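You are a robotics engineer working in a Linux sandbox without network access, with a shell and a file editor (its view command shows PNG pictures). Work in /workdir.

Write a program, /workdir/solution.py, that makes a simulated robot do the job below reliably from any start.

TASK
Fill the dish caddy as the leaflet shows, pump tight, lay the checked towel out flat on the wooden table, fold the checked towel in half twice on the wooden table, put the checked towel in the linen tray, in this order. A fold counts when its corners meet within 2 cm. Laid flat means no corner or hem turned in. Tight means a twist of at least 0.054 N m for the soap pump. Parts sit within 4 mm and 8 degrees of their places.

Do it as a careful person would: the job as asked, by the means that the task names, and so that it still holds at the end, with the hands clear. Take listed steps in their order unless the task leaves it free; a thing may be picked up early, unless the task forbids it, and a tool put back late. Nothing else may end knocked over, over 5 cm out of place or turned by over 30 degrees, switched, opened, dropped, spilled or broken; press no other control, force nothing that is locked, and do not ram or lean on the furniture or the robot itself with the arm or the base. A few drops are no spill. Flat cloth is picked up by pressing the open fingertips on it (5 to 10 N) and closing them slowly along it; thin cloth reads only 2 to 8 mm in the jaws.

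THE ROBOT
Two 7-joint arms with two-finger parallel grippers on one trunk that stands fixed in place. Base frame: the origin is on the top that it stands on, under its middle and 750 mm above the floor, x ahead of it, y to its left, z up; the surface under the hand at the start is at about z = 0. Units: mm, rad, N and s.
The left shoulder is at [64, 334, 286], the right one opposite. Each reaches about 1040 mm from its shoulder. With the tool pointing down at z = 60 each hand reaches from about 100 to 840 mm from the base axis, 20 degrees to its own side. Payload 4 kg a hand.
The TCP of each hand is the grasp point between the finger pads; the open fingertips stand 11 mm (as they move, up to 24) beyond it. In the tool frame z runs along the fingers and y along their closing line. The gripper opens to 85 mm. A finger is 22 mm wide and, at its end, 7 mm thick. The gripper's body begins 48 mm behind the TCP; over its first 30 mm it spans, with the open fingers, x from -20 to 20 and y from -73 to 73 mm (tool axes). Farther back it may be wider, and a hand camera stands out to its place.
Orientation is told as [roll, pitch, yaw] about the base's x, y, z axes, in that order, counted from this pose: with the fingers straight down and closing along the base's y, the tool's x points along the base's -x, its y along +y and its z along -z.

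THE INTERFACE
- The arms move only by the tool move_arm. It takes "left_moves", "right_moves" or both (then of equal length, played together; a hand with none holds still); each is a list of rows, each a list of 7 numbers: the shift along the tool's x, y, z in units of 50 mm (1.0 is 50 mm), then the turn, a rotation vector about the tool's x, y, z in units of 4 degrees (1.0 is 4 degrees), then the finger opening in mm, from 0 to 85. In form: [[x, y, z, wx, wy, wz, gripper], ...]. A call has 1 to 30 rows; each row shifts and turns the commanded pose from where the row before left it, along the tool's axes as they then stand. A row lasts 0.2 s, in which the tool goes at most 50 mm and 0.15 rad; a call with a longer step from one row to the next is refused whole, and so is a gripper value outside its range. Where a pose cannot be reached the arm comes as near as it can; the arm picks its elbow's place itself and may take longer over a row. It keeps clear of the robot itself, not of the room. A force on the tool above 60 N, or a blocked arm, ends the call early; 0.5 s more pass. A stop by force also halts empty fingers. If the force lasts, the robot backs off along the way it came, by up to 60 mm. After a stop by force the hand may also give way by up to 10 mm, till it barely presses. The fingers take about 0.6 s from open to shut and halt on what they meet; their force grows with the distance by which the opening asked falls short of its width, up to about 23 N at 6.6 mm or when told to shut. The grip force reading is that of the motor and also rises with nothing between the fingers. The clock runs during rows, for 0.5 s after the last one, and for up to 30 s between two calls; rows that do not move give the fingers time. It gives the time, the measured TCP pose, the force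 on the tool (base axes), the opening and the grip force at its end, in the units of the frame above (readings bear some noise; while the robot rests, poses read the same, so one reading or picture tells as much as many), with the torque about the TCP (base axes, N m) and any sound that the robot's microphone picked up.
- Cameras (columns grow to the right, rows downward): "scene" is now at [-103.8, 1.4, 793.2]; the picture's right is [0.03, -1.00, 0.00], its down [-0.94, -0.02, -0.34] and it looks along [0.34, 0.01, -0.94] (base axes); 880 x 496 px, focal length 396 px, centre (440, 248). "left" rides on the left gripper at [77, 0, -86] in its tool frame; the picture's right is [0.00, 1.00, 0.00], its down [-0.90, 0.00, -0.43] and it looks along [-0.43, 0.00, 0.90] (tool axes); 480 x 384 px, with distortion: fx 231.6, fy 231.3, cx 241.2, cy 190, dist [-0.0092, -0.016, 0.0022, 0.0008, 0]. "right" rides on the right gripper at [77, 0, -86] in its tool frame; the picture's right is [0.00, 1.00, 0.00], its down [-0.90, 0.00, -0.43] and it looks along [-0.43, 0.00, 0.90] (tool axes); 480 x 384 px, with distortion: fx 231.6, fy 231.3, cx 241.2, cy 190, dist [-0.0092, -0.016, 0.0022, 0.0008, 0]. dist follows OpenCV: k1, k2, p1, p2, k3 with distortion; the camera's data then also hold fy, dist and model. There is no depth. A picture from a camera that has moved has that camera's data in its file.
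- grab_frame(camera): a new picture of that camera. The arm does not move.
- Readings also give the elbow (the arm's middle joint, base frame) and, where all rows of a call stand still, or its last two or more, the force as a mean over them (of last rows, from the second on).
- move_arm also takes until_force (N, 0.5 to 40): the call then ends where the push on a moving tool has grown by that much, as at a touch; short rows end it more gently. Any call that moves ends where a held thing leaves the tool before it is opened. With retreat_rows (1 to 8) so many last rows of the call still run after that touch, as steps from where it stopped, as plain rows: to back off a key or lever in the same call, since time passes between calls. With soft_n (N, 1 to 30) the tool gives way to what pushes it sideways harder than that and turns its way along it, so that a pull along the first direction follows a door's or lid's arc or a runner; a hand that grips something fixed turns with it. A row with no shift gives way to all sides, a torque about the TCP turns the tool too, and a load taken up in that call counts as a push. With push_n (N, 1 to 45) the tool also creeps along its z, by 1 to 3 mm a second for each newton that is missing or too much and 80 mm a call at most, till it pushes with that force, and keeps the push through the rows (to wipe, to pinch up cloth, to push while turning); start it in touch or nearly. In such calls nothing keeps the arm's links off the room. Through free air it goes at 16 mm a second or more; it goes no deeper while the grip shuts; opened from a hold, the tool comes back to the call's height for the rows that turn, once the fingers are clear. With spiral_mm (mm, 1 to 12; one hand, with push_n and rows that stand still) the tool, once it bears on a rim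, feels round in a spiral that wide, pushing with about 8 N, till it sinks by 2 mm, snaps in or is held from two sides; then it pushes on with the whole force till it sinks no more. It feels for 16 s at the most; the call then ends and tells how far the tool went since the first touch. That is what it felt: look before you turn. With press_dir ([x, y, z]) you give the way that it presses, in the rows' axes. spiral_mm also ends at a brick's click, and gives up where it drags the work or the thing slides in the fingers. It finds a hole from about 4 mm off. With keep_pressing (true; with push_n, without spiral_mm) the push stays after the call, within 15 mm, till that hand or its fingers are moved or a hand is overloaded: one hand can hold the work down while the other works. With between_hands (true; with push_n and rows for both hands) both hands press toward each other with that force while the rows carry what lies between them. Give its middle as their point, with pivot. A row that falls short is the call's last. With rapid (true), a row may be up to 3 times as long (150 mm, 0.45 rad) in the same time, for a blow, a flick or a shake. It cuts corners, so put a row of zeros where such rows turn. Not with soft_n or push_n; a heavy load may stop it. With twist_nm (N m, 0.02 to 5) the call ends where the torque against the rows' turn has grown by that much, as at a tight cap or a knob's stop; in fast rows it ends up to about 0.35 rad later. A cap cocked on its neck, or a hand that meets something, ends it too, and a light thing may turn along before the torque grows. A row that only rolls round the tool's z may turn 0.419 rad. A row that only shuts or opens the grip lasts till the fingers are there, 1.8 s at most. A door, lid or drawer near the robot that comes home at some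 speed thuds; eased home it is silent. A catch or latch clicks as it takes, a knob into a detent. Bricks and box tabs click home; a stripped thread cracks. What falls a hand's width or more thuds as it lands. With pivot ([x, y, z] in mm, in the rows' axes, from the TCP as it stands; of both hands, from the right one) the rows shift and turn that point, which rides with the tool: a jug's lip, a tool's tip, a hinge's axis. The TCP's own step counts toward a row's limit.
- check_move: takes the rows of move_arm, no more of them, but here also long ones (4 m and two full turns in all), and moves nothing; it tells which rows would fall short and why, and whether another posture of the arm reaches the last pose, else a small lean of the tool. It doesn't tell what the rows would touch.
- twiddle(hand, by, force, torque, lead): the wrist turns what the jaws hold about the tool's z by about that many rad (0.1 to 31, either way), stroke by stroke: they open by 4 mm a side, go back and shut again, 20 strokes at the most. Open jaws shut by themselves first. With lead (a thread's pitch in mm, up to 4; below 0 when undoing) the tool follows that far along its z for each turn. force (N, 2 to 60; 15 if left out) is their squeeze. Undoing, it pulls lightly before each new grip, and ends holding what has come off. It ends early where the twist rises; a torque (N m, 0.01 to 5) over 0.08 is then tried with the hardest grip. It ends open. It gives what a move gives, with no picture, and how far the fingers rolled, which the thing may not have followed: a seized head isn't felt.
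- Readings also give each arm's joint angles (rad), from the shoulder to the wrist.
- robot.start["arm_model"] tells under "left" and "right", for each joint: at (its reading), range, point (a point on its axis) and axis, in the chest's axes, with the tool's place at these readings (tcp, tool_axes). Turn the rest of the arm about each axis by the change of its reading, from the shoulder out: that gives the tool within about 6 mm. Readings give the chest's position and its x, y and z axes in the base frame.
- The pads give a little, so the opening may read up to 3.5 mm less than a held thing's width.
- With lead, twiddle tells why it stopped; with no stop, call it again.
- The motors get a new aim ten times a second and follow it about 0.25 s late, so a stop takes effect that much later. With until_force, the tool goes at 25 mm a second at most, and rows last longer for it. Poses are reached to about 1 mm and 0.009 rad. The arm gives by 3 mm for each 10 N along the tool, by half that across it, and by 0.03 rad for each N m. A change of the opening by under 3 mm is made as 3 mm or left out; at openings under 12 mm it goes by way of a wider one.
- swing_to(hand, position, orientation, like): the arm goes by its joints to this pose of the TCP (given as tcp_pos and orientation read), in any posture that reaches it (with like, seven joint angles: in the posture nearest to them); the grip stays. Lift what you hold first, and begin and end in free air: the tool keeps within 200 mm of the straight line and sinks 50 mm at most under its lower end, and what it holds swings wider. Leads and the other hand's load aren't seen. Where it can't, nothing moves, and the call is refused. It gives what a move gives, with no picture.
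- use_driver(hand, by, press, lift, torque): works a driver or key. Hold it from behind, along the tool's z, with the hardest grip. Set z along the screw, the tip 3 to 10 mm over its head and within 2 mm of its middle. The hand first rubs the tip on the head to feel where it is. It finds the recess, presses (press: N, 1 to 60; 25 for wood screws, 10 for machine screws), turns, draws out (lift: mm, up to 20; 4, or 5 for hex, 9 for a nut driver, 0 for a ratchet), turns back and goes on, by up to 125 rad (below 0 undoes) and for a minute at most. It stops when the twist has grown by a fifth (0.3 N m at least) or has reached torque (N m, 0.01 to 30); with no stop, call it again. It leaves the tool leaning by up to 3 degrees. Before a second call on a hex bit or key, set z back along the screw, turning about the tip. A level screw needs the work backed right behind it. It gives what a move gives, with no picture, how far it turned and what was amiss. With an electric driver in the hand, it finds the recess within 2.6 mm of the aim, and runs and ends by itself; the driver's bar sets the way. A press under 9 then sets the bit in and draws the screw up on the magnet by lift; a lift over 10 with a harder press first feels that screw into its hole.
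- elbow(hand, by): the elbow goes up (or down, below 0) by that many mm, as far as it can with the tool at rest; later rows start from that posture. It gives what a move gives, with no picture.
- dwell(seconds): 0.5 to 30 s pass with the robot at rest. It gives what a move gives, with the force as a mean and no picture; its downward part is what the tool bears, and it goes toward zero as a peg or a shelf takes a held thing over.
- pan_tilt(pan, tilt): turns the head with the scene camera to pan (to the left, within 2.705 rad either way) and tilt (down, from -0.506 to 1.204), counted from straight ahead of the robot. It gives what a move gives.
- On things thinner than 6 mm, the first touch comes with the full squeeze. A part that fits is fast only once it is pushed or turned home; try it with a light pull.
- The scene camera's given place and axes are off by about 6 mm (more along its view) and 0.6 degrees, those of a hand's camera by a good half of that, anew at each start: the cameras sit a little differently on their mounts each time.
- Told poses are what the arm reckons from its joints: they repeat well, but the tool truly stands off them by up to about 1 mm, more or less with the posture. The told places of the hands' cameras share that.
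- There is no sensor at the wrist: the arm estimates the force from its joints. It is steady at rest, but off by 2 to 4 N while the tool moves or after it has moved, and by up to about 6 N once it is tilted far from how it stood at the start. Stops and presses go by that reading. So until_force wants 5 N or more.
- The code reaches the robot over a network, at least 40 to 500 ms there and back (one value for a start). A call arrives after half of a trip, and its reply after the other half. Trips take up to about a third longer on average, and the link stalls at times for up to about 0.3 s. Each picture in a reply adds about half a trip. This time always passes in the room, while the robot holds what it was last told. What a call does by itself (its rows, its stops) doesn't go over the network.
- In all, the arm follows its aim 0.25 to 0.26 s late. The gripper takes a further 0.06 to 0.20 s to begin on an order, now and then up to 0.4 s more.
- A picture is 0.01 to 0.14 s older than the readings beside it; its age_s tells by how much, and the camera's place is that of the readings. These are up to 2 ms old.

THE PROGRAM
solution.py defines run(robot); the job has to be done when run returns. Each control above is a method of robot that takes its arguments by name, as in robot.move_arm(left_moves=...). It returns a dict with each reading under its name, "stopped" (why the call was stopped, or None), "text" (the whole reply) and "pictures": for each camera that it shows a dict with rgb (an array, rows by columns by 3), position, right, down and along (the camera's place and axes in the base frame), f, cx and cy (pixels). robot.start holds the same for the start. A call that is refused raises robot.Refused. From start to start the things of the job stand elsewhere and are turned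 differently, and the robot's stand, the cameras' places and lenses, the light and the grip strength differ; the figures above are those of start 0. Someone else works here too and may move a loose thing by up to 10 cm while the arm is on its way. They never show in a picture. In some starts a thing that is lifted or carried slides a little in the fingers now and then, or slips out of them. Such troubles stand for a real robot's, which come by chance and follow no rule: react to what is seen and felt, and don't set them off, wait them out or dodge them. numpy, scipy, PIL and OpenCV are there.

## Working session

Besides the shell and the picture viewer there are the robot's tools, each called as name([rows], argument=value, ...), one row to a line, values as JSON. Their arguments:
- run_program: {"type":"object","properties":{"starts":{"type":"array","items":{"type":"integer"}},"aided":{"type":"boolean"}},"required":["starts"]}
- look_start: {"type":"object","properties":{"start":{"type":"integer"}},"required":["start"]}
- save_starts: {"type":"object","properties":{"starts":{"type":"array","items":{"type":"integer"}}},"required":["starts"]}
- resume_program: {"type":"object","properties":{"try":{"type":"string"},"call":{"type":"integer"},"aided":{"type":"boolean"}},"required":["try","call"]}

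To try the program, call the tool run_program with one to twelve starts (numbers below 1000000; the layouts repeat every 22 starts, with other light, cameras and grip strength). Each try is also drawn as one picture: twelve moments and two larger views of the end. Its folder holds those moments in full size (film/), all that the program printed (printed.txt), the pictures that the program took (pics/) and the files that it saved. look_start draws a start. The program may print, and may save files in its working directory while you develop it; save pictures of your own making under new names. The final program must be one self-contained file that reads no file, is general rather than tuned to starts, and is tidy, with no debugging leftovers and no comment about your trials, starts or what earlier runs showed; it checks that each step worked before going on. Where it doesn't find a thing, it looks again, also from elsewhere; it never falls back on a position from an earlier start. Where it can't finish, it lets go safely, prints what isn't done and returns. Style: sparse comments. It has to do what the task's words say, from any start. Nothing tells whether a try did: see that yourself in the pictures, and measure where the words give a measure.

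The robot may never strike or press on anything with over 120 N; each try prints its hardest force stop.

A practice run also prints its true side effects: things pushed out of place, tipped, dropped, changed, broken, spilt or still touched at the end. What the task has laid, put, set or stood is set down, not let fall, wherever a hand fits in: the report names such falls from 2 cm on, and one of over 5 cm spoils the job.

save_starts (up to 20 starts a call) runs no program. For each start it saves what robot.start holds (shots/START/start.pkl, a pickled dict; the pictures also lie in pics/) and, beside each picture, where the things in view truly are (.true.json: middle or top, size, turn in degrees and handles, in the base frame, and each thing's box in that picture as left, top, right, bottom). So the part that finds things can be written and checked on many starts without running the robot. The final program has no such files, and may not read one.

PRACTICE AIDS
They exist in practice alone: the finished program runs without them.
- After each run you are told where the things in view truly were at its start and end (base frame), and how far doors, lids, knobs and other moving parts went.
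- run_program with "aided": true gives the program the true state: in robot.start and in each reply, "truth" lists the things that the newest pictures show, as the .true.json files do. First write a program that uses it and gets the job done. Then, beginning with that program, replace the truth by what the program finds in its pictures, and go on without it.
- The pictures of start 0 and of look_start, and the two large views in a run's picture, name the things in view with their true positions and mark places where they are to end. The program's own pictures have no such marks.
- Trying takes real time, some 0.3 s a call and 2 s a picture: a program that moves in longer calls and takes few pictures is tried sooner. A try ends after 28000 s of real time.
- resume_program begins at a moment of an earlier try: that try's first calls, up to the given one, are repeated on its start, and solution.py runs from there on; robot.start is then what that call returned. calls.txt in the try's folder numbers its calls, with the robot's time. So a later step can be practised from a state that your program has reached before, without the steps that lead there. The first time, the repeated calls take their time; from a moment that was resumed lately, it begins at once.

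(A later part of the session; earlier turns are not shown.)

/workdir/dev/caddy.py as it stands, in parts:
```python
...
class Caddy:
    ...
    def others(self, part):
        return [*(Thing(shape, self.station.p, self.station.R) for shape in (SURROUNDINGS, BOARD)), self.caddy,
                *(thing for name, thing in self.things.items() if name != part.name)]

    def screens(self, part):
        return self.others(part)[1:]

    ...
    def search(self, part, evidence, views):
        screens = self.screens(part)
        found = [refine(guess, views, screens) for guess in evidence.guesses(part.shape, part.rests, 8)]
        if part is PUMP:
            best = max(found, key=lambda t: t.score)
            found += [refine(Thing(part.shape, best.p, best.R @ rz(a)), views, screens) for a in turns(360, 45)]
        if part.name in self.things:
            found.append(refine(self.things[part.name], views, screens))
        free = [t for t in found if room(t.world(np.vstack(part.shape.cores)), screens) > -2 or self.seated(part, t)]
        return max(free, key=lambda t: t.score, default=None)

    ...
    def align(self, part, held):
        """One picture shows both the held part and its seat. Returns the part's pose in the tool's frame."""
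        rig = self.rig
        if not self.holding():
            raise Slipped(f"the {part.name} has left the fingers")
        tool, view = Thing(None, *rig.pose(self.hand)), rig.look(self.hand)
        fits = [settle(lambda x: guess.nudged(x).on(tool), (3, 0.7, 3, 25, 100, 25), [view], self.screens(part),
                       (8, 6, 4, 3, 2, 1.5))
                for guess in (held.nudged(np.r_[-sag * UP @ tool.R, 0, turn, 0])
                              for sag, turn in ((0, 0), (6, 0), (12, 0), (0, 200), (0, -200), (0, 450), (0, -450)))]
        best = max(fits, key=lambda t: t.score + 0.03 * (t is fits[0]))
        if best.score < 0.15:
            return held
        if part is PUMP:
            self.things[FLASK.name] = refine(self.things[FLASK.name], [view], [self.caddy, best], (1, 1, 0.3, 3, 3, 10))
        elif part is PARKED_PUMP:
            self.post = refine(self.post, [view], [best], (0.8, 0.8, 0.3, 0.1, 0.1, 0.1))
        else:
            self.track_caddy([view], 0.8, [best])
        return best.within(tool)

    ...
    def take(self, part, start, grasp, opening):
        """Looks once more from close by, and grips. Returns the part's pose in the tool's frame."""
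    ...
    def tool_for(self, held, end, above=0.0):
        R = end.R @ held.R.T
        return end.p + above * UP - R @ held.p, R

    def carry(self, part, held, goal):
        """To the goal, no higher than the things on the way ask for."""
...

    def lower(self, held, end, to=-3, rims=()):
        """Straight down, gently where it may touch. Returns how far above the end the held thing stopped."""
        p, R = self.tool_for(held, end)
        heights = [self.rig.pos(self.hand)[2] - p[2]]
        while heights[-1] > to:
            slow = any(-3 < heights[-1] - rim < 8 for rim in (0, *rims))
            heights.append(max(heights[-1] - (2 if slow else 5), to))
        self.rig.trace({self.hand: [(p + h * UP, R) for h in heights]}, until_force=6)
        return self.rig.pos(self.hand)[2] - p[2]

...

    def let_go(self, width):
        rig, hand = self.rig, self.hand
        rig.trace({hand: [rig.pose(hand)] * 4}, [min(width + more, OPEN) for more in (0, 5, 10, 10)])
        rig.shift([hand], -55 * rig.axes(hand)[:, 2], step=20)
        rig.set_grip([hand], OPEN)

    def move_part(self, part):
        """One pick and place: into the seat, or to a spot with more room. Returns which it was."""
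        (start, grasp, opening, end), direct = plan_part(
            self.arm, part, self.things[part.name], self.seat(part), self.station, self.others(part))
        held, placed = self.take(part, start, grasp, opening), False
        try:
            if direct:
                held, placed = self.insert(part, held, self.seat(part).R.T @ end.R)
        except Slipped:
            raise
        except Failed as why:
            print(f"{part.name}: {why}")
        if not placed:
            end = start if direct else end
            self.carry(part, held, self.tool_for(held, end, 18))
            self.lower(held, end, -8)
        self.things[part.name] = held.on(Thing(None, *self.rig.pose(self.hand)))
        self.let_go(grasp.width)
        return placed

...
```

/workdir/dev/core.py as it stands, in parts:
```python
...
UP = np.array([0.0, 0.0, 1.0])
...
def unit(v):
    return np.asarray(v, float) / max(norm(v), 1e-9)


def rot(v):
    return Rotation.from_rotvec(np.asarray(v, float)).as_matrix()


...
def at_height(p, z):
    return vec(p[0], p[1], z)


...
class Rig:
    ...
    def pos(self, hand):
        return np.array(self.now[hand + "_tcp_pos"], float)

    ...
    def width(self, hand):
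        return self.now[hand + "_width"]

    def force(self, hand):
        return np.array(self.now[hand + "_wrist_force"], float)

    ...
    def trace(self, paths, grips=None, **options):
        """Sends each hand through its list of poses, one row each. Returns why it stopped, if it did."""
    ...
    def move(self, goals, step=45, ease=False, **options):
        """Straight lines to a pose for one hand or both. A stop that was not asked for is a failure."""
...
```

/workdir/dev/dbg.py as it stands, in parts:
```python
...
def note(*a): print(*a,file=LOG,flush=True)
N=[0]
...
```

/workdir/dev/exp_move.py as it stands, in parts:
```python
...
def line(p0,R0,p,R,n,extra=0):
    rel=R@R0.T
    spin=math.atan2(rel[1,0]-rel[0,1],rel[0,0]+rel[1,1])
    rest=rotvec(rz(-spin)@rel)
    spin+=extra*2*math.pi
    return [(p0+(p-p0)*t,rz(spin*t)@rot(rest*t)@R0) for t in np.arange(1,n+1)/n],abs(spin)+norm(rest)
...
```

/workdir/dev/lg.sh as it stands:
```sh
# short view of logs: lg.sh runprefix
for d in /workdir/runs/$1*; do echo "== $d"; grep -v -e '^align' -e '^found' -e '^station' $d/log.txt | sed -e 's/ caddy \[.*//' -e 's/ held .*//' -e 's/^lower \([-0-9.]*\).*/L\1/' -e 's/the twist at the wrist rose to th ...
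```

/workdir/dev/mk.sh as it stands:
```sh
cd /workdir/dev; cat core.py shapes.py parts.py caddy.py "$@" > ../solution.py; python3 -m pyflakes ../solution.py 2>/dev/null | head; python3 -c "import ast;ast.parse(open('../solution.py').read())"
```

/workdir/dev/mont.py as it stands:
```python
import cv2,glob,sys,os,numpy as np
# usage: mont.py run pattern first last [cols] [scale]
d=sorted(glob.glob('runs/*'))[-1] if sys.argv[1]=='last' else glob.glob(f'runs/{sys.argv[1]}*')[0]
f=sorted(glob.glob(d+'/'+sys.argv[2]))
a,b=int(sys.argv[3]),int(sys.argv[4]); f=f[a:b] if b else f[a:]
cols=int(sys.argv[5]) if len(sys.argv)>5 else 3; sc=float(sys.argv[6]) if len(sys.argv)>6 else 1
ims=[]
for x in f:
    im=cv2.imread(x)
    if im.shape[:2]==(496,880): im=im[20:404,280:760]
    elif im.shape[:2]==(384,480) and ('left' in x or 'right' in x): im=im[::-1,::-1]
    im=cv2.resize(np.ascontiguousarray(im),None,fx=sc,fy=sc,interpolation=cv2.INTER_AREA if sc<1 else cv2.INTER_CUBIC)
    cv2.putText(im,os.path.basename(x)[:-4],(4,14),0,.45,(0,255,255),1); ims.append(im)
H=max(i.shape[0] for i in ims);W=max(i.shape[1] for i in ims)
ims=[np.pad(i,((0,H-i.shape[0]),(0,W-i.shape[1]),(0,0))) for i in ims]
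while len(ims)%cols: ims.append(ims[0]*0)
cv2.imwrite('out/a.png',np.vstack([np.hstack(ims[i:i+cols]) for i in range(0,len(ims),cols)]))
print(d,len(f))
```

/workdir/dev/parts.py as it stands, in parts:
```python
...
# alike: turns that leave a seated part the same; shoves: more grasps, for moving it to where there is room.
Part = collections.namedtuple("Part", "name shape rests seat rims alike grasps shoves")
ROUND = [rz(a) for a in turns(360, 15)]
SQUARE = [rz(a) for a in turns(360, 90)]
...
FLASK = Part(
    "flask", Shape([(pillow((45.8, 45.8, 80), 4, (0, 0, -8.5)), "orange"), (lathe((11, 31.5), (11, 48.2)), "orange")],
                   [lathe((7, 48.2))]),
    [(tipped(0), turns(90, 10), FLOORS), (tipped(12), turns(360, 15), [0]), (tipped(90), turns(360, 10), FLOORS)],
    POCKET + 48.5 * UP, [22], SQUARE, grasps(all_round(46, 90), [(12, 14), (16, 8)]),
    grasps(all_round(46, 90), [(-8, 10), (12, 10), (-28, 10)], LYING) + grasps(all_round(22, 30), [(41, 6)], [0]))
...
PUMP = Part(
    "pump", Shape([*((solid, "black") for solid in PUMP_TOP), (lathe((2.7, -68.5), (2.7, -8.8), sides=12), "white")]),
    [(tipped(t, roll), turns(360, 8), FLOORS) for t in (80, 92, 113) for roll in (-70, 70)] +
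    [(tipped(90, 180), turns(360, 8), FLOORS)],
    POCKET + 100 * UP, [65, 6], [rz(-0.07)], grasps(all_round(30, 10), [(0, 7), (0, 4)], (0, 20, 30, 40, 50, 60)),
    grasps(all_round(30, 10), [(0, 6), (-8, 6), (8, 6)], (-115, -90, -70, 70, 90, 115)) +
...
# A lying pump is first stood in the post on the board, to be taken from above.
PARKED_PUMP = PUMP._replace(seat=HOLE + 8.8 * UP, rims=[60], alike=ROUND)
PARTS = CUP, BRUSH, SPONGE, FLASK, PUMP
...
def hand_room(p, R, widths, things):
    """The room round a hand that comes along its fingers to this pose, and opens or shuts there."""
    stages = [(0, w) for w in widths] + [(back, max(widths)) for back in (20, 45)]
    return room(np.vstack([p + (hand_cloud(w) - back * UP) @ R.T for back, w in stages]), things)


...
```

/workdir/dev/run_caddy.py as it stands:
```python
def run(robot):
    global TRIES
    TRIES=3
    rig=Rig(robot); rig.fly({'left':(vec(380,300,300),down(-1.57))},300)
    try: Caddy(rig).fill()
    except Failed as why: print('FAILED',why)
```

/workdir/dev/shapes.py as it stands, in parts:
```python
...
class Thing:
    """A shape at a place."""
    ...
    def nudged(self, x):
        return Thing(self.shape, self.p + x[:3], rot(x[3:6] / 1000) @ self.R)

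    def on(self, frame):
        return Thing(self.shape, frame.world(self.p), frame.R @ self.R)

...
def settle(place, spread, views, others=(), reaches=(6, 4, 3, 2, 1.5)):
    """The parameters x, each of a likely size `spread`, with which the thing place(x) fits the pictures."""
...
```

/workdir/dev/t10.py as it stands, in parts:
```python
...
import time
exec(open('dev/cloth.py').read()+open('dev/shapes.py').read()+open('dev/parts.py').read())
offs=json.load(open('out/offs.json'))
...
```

View /workdir/out/a.png

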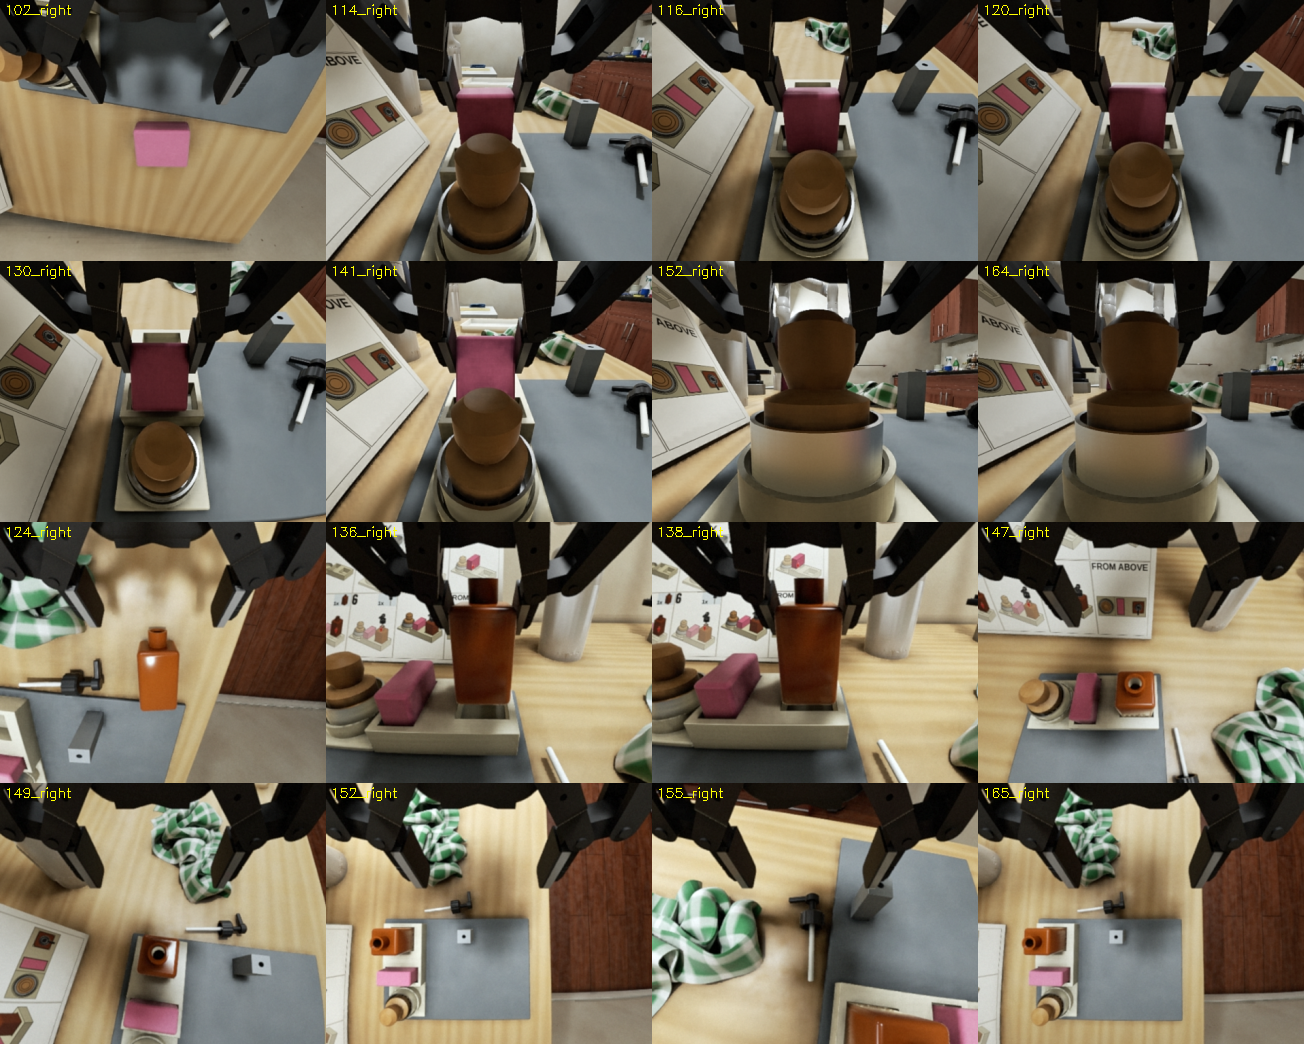

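```bash
cd /workdir; python3 - <<'E'
s=open('dev/caddy.py').read()
def rep(a,b):
    global s
    assert s.count(a)==1,(a,s.count(a))
    s=s.replace(a,b)
old=s[s.index("        fits = [settle(lambda x: guess"):s.index("        if part is PUMP:\n            self.things[FLASK.name] = refine")]
rep(old,'''        fits = [settle(lambda x: guess.nudged(x).on(tool), (1.5, 0.7, 1.5, 15, 15, 25), [view], self.screens(part),
                       (6, 4, 3, 2, 1.5))
                for guess in (held.nudged(np.r_[-sag * UP @ tool.R, 0, turn, 0])
                              for sag, turn in ((0, 0), (4, 0), (8, 0), (12, 0), (0, 70), (0, -70), (0, 150), (0, -150)))]
        best = max(fits, key=lambda t: t.score + 0.08 * (t is fits[0]))
        if best.score < 0.25:
            return held
''')
old=s[s.index("    def lower(self"):s.index("    def let_go")]
rep(old,'''    def lower(self, held, end, to=-3, rims=(), force=6):
        """Straight down, gently where it may touch. Returns how far above the end the held thing stopped."""
        p, R = self.tool_for(held, end)
        heights = [self.rig.pos(self.hand)[2] - p[2]]
        while heights[-1] > to:
            slow = any(-3 < heights[-1] - rim < 8 for rim in (0, *rims))
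            heights.append(max(heights[-1] - (2 if slow else 5), to))
        self.rig.trace({self.hand: [(p + h * UP, R) for h in heights]}, until_force=force)
        return self.rig.pos(self.hand)[2] - p[2]

    def insert(self, part, held, turn):
        """Past each rim in turn: by eye at first, then by feel. Returns whether the part went in, and how it is held."""
        rig, hand = self.rig, self.hand

        def end(across=0.0, along=0.0, swing=0.0):
            seat = self.seat(part)
            jaws = unit(at_height(seat.R @ turn @ held.R[1], 0))
            return Thing(part.shape, seat.p + along * jaws + across * np.cross(jaws, UP), rot(swing * jaws) @ seat.R @ turn)

        self.carry(part, held, self.tool_for(held, end(), part.rims[0] + 16))
        held = self.align(part, held)
        for rim, to in zip(part.rims, [r + 6 for r in part.rims[1:]] + [-3]):
            for attempt, grope in enumerate(part.gropes):
                if attempt == 0 or (not any(grope) and part is not PARKED_PUMP):
                    rig.move({hand: self.tool_for(held, end(), rim + 4)}, step=12)
                    held = self.align(part, held)
                p, R = self.tool_for(held, end(*grope), rim + 3)
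                if hand_room(p - (rim + 3) * UP, R, [round(rig.width(hand))], self.others(part)) < -1:
                    return False, held
                rig.move({hand: (p, R)}, step=12)
                short = self.lower(held, end(*grope), to, [rim])
                if max(to, 0) + 3.5 < short < rim - 6:
                    short = self.lower(held, end(*grope), to, force=12)
                if short < max(to, 0) + 3.5:
                    break
            else:
                return False, held
        return True, held

''')
old=s[s.index("        held, placed = self.take("):s.index("        self.things[part.name] = held.on(")]
rep(old,'''        taken, placed = self.take(part, start, grasp, opening), False
        try:
            if direct:
                placed, held = self.insert(part, taken, self.seat(part).R.T @ end.R)
        except Slipped:
            raise
        except Failed as why:
            print(f"{part.name}: {why}")
        if not placed:
            held, end = taken, start if direct else end
            self.carry(part, held, self.tool_for(held, end, 18))
            self.lower(held, end, -3)
''')
open('dev/caddy.py','w').write(s)
s=open('dev/parts.py').read()
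rep('''Part = collections.namedtuple("Part", "name shape rests seat rims alike grasps shoves")
''','''# gropes: where to feel for the opening, as mm across and along the jaws' line and a swing about that line.
RINGS = [(0, 0), (0, 0), (1.3, 0), (-1.3, 0), (0, 1.2), (0, -1.2), (0, 0), (2.5, 0), (-2.5, 0), (1.2, 1.2), (-1.2, -1.2),
         (-1.2, 1.2), (1.2, -1.2), (0, 0), (3.7, 0), (-3.7, 0), (0, 2.4), (0, -2.4)]
SWINGS = [(0, along, 0.014 * k) for along, n in ((0, 6), (0.8, 3), (-0.8, 3)) for k in sorted(range(-n, n + 1), key=abs)]
Part = collections.namedtuple("Part", "name shape rests seat rims alike grasps shoves gropes", defaults=[RINGS])
''')
rep("rims=[60], alike=ROUND)","rims=[60], alike=ROUND, gropes=SWINGS)")
open('dev/parts.py','w').write(s)
s=open('dev/dbg.py').read()
rep("    N[0]+=1\n","    N[0]+=1\n    if k.get('until_force')==11 and r: note('  MET',s.pos('right'),s.force('right'),r[:20])\n")
open('dev/dbg.py','w').write(s)
E
sh dev/mk.sh dbg.py run_caddy.py
```

```text
(no output)
```

run_program(starts=[7,13,3,6,9], aided=true)

```text
start 7: the program ran to its end; ended at 428 s after 217 calls; force stops 0; side effects: none; picture: runs/030_start7/film.png
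truly, at the start (base frame, mm): drip cup middle [481.0, -604.0, 23.0], turned 128.0 degrees; palm brush middle [471.0, -479.0, 41.0], turned 126.0 degrees; dish sponge middle [387.0, -635.0, 34.0], turned 90.0 degrees; soap flask middle [395.0, -549.0, 57.0], turned 123.0 degrees; soap pump middle [361.0, -460.0, 28.0], turned 107.0 degrees; checked towel middle [275.0, -228.0, 19.0], its own corners [[319.0, -322.0, 1.0], [369.0, -229.0, 22.0], [141.0, -181.0, 1.0], [156.0, -148.0, 20.0]], 22% lying open; wooden table top [165.0, -230.0, 0.0], turned -90.0 degrees; towel tray top [317.0, 117.0, 4.0], turned 115.0 degrees; caddy board middle [365.0, -560.0, 35.0], turned 90.0 degrees; dish caddy middle [260.0, -560.0, 22.0], turned 90.0 degrees; linen tray middle [317.0, 117.0, 14.0], turned 115.0 degrees
truly, at the end (base frame, mm): drip cup middle [260.0, -623.0, 29.0], turned 128.0 degrees; palm brush middle [260.0, -624.0, 51.0], turned 126.0 degrees; dish sponge middle [259.0, -564.0, 40.0], turned 90.0 degrees; soap flask middle [259.0, -492.0, 63.0], turned 88.0 degrees; soap pump middle [268.0, -492.0, 90.0], turned 88.0 degrees; checked towel middle [275.0, -228.0, 19.0], its own corners [[319.0, -322.0, 1.0], [369.0, -229.0, 22.0], [141.0, -181.0, 1.0], [156.0, -148.0, 20.0]], 22% lying open; wooden table top [165.0, -230.0, 0.0], turned -90.0 degrees; towel tray top [317.0, 117.0, 4.0], turned 115.0 degrees; dish caddy middle [260.0, -560.0, 22.0], turned 90.0 degrees; caddy board middle [365.0, -560.0, 35.0], turned 90.0 degrees; caddy leaflet middle [0.0, -622.0, 133.0], turned 79.0 degrees; linen tray middle [317.0, 117.0, 14.0], turned 115.0 degrees

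start 13: the program ran to its end; ended at 501 s after 245 calls; force stops 0; side effects: none; picture: runs/030_start13/film.png
truly, at the start (base frame, mm): drip cup middle [375.0, -665.0, 23.0], turned 4.0 degrees; palm brush middle [421.0, -393.0, 22.0], turned 177.0 degrees; dish sponge middle [503.0, -409.0, 14.0], turned -91.0 degrees; soap flask middle [470.0, -669.0, 57.0], turned -13.0 degrees; soap pump middle [323.0, -529.0, 20.0], turned 167.0 degrees; checked towel middle [254.0, -257.0, 19.0], its own corners [[301.0, -340.0, 1.0], [350.0, -249.0, 20.0], [135.0, -198.0, 8.0], [119.0, -196.0, 17.0]], 23% lying open; wooden table top [165.0, -230.0, 0.0], turned -90.0 degrees; towel tray top [335.0, 101.0, 4.0], turned 94.0 degrees; caddy board middle [365.0, -560.0, 35.0], turned 90.0 degrees; dish caddy middle [260.0, -560.0, 22.0], turned 90.0 degrees; linen tray middle [335.0, 101.0, 14.0], turned 94.0 degrees; caddy leaflet middle [63.0, -680.0, 133.0], turned 83.0 degrees
truly, at the end (base frame, mm): drip cup middle [262.0, -624.0, 29.0], turned -10.0 degrees; palm brush middle [260.0, -623.0, 51.0], turned -146.0 degrees; dish sponge middle [261.0, -562.0, 40.0], turned -89.0 degrees; soap flask middle [260.0, -491.0, 63.0], turned -2.0 degrees; soap pump middle [268.0, -491.0, 90.0], turned 89.0 degrees; checked towel middle [254.0, -257.0, 19.0], its own corners [[301.0, -340.0, 1.0], [350.0, -249.0, 20.0], [135.0, -198.0, 8.0], [119.0, -196.0, 17.0]], 23% lying open; wooden table top [165.0, -230.0, 0.0], turned -90.0 degrees; towel tray top [335.0, 101.0, 4.0], turned 94.0 degrees; dish caddy middle [261.0, -559.0, 22.0], turned 91.0 degrees; caddy board middle [365.0, -559.0, 35.0], turned 90.0 degrees; caddy leaflet middle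 [63.0, -680.0, 133.0], turned 83.0 degrees; linen tray middle [335.0, 101.0, 14.0], turned 94.0 degrees

start 3: the program ran to its end; ended at 474 s after 254 calls; force stops 0; side effects: none; picture: runs/030_start3/film.png
truly, at the start (base frame, mm): drip cup middle [534.0, -581.0, 21.0], turned 169.0 degrees; palm brush middle [490.0, -471.0, 41.0], turned 161.0 degrees; dish sponge middle [383.0, -666.0, 34.0], turned -89.0 degrees; soap flask middle [347.0, -552.0, 57.0], turned -79.0 degrees; soap pump middle [364.0, -459.0, 20.0], turned -35.0 degrees; checked towel middle [300.0, -263.0, 20.0], its own corners [[348.0, -368.0, 1.0], [397.0, -266.0, 5.0], [168.0, -212.0, 1.0], [266.0, -254.0, 15.0]], 23% lying open; wooden table top [165.0, -230.0, 0.0], turned -90.0 degrees; towel tray top [306.0, 130.0, 4.0], turned 64.0 degrees; caddy leaflet middle [38.0, -662.0, 133.0], turned 101.0 degrees; dish caddy middle [260.0, -560.0, 22.0], turned 90.0 degrees; caddy board middle [365.0, -560.0, 35.0], turned 90.0 degrees; linen tray middle [306.0, 130.0, 14.0], turned 64.0 degrees
truly, at the end (base frame, mm): drip cup middle [259.0, -625.0, 29.0], turned 125.0 degrees; palm brush middle [259.0, -625.0, 51.0], turned 161.0 degrees; dish sponge middle [259.0, -565.0, 40.0], turned -90.0 degrees; soap flask middle [260.0, -493.0, 63.0], turned -92.0 degrees; soap pump middle [268.0, -493.0, 90.0], turned 89.0 degrees; checked towel middle [300.0, -263.0, 20.0], its own corners [[348.0, -368.0, 1.0], [397.0, -266.0, 5.0], [168.0, -212.0, 1.0], [266.0, -254.0, 15.0]], 23% lying open; wooden table top [165.0, -230.0, 0.0], turned -90.0 degrees; towel tray top [306.0, 130.0, 4.0], turned 64.0 degrees; dish caddy middle [260.0, -561.0, 22.0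], turned 90.0 degrees; caddy board middle [365.0, -560.0, 35.0], turned 90.0 degrees; caddy leaflet middle [38.0, -662.0, 133.0], turned 101.0 degrees; linen tray middle [306.0, 130.0, 14.0], turned 64.0 degrees

start 6: the program ran to its end; ended at 259 s after 167 calls; force stops 0; side effects: none; picture: runs/030_start6/film.png
truly, at the start (base frame, mm): drip cup middle [504.0, -612.0, 23.0], turned -116.0 degrees; palm brush middle [463.0, -517.0, 41.0], turned 70.0 degrees; dish sponge middle [396.0, -588.0, 34.0], turned -89.0 degrees; soap flask middle [469.0, -384.0, 23.0], turned 9.0 degrees; soap pump middle [347.0, -419.0, 12.0], turned 98.0 degrees; checked towel middle [294.0, -237.0, 21.0], its own corners [[316.0, -332.0, 1.0], [388.0, -273.0, 14.0], [191.0, -128.0, 1.0], [191.0, -162.0, 1.0]], 23% lying open; wooden table top [165.0, -230.0, 0.0], turned -90.0 degrees; towel tray top [353.0, 126.0, 4.0], turned 87.0 degrees; caddy board middle [365.0, -560.0, 35.0], turned 90.0 degrees; dish caddy middle [260.0, -560.0, 22.0], turned 90.0 degrees; linen tray middle [353.0, 126.0, 14.0], turned 87.0 degrees
truly, at the end (base frame, mm): drip cup middle [261.0, -625.0, 29.0], turned -116.0 degrees; palm brush middle [261.0, -625.0, 51.0], turned 71.0 degrees; dish sponge middle [262.0, -564.0, 40.0], turned -90.0 degrees; soap flask middle [260.0, -493.0, 63.0], turned 91.0 degrees; soap pump middle [347.0, -419.0, 12.0], turned 98.0 degrees; checked towel middle [294.0, -237.0, 21.0], its own corners [[316.0, -332.0, 1.0], [388.0, -273.0, 14.0], [191.0, -128.0, 1.0], [191.0, -162.0, 1.0]], 23% lying open; wooden table top [165.0, -230.0, 0.0], turned -90.0 degrees; towel tray top [353.0, 126.0, 4.0], turned 87.0 degrees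; caddy board middle [365.0, -561.0, 35.0], turned 90.0 degrees; dish caddy middle [260.0, -561.0, 22.0], turned 90.0 degrees; linen tray middle [353.0, 126.0, 14.0], turned 87.0 degrees; caddy leaflet middle [23.0, -670.0, 133.0], turned 87.0 degrees
pump: the fingers met something on the way to the pump
pump: the fingers met something on the way to the pump
pump: the fingers met something on the way to the pump
FAILED the pump could not be put in its place

start 9: the program ran to its end; ended at 287 s after 153 calls; force stops 0; side effects: none; picture: runs/030_start9/film.png
truly, at the start (base frame, mm): drip cup middle [457.0, -679.0, 21.0], turned -73.0 degrees; palm brush middle [504.0, -451.0, 41.0], turned 153.0 degrees; dish sponge middle [375.0, -708.0, 14.0], turned 100.0 degrees; soap flask middle [503.0, -529.0, 57.0], turned 130.0 degrees; soap pump middle [424.0, -543.0, 20.0], turned 141.0 degrees; checked towel middle [378.0, -246.0, 20.0], its own corners [[416.0, -331.0, 1.0], [472.0, -251.0, 10.0], [243.0, -187.0, 1.0], [254.0, -187.0, 5.0]], 22% lying open; wooden table top [165.0, -230.0, 0.0], turned -90.0 degrees; towel tray top [318.0, 59.0, 4.0], turned 84.0 degrees; caddy board middle [365.0, -560.0, 35.0], turned 90.0 degrees; dish caddy middle [260.0, -560.0, 22.0], turned 90.0 degrees; linen tray middle [318.0, 59.0, 14.0], turned 84.0 degrees
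truly, at the end (base frame, mm): drip cup middle [260.0, -625.0, 29.0], turned -71.0 degrees; palm brush middle [259.0, -624.0, 51.0], turned 153.0 degrees; dish sponge middle [435.0, -622.0, 22.0], turned -17.0 degrees; soap flask middle [503.0, -529.0, 57.0], turned 130.0 degrees; soap pump middle [424.0, -543.0, 20.0], turned 141.0 degrees; checked towel middle [378.0, -246.0, 20.0], its own corners [[416.0, -331.0, 1.0], [472.0, -251.0, 10.0], [243.0, -187.0, 1.0], [254.0, -187.0, 5.0]], 22% lying open; wooden table top [165.0, -230.0, 0.0], turned -90.0 degrees; towel tray top [318.0, 59.0, 4.0], turned 84.0 degrees; caddy board middle [365.0, -560.0, 35.0], turned 90.0 degrees; dish caddy middle [260.0, -560.0, 22.0], turned 90.0 degrees; caddy leaflet middle [57.0, -681.0, 133.0], turned 84.0 degrees; linen tray middle [318.0, 59.0, 14.0], turned 84.0 degrees
drip cup: the drip cup is not between the fingers
sponge: stopped in row 3 (right hand): the held thing left the tool; the commanded pose is now the measured one
FAILED the sponge could not be put in its place
```

```bash
cd /workdir; sh dev/lg.sh 030 | grep -v -e '^#[0-9]* drip cup w[^;]*;L[^;]*;ok' -e '^#[0-9]* palm brush w[^;]*;L[^;]*;ok'
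```

```text
== /workdir/runs/030_start13
#30 drip cup w 54.8 34.0;L10.6;L0.3;ok drip cup s0.56 [ 0.2 -0.4 0.5] yaw -15
#89 sponge w 42.4 7.1;L11.2;L11.4;L-0.7;ok sponge s0.56 [0. 0.8 1.4] yaw -180
#120 flask w 46.0 33.9;L0.4;ok flask s0.49 [0.5 0.6 1.1] yaw 91; #140 t234 elbow {'hand': 'right', 'by': 172.2} r[ 352.3 -518. 159.6] F[-1.5 -1.3 0.6] w85.3/0.0 
#147 pump w 29.6 33.4;L-0.5
#165 pump w 29.2 33.3;L0.5;ok pump s0.63 [0.4 0.3 0.3] yaw 168
#187 pump w 29.2 33.3;L11.5;L4.4;L4.9;L-1.2;ok pump s0.62 [-0.8 0.3 -1.2] yaw 1; tw 0.0 2 [ 259.1 -490.9 125.4] TW;ok pump s0.60 [-0.6 -0.5 -6.4] yaw 1;
== /workdir/runs/030_start3
#28 drip cup w 54.9 41.8;L10.9;L-0.7;ok drip cup s0.56 [ 0.2 -0.7 1.4] yaw -45
#87 sponge w 18.0 8.0;L0.2;ok sponge s0.50 [ 0.5 -0.1 1.1] yaw -0
#113 flask w 45.9 43.5;L0.6;ok flask s0.48 [ 0.4 -0.4 -0. ] yaw 0
#140 pump w 5.1 10.8;L-3.4
#165 pump w 28.8 42.6;L59.2;L-0.4;ok pump s0.55 [-0.4 0.6 -0.4] yaw 169; #185 t287 elbow {'hand': 'right', 'by': 82.31} r[ 389.5 -485.5 167.4] F[-0.2 -0.1 -0.3] w85.2/0.1 
#191 pump w 30.0 42.1;L12.0;L5.3;L5.3;L5.5;L4.5;L5.2;L-1.7;ok pump s0.53 [ 0.2 0.3 -1.2] yaw -1; tw 0.017 2 [ 257.8 -492.5 124.6] TW;ok pump s0.50 [ 0.3 0. -6.6] yaw -1;
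== /workdir/runs/030_start6
#83 sponge w 44.9 6.2;L0.4;ok sponge s0.56 [1.5 0.6 1.2] yaw 1
#109 flask w 46.0 21.4;L22.3;L22.1;L1.2;ok flask s0.49 [ 0.4 -0.2 -0. ] yaw -178; MET [ 366.4 -421.8 38.6] [-0.1 1.8 0.8] stopped in row 4 (ri; MET [ 366.9 -421.2 34.6] [1.1 2. 0.8] stopped in row 4 (ri; MET [ 366.7 -422.8 40.6] [1.5 0. 1. ] stopped in row 4 (ri;
== /workdir/runs/030_start7
#83 sponge w 44.8 5.7;L0.6;ok sponge s0.55 [-0.4 0.1 1.7] yaw 0
#109 flask w 45.9 23.9;L0.5;ok flask s0.51 [0. 0.4 1. ] yaw 0
#135 pump w 28.9 23.7;L60.6;L60.5;L60.5;L60.7;L3.3;ok pump s0.53 [ 0.1 -1.2 2.7] yaw 168
#166 pump w 30.0 24.2;L12.5;L0.8;ok pump s0.50 [-1. 0.3 0.4] yaw 0; tw 0.0 2 [ 258.9 -490.8 125.9] TW;ok pump s0.54 [-0.5 -0.6 -6.1] yaw -0;
== /workdir/runs/030_start9
EMPTY 36.7 36.300000000000004 0.0
#104 sponge w 44.8 6.2;L0.8
#129 sponge w 43.9 6.1;L3.2; #141 t268 elbow {'hand': 'right', 'by': 206.37} r[ 398. -651.8 158.8] F[-0.7 -0.7 0. ] w85.1/0.0 
#148 sponge w 38.3 15.9;
```

```bash
cd /workdir; tail -12 runs/030_start9/log.txt | cut -c1-140; python3 dev/mont.py 030_start9 'pics/*_right.png' -12 0 4 0.68
```

```text
align #84 [ 0.2  0.1 -0.2] [ 0.   0.1 -0. ] seat [ 258.5 -623.4   51. ] el 671.0 
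lower 0.3 [ 258.7 -623.2   84.2]
inspect #94 palm brush True [ 257.9 -622.9   52.7] t0 s0.65 [-0.6  0.5  1.7] yaw -0 caddy [ 258.7 -558.9    0. ] -0.1
took #104 sponge w 44.8 6.2 held [-0.2  0.  10.2] [-69.7 -69.1  69.2]
lower 0.8 [ 458.6 -603.8   33.9]
found flask [ 501.9 -528.6   56.8] t0 s0.61
found sponge [ 454.7 -603.8   23.9] t97 s0.74
found pump [ 439.1 -534.7   23.3] t90 s0.71
took #129 sponge w 43.9 6.1 held [-0.7  0.  11.1] [-69.2 -68.9  69.1]
lower 3.2 [ 457.7 -604.    36.8]
  #141 t268 elbow {'hand': 'right', 'by': 206.37} r[ 398.  -651.8  158.8] F[-0.7 -0.7  0. ] w85.1/0.0 
took #148 sponge w 38.3 15.9 held [ 8.6  0.1 24.5] [-104.4 -104.3   37.9]
runs/030_start9 12
```

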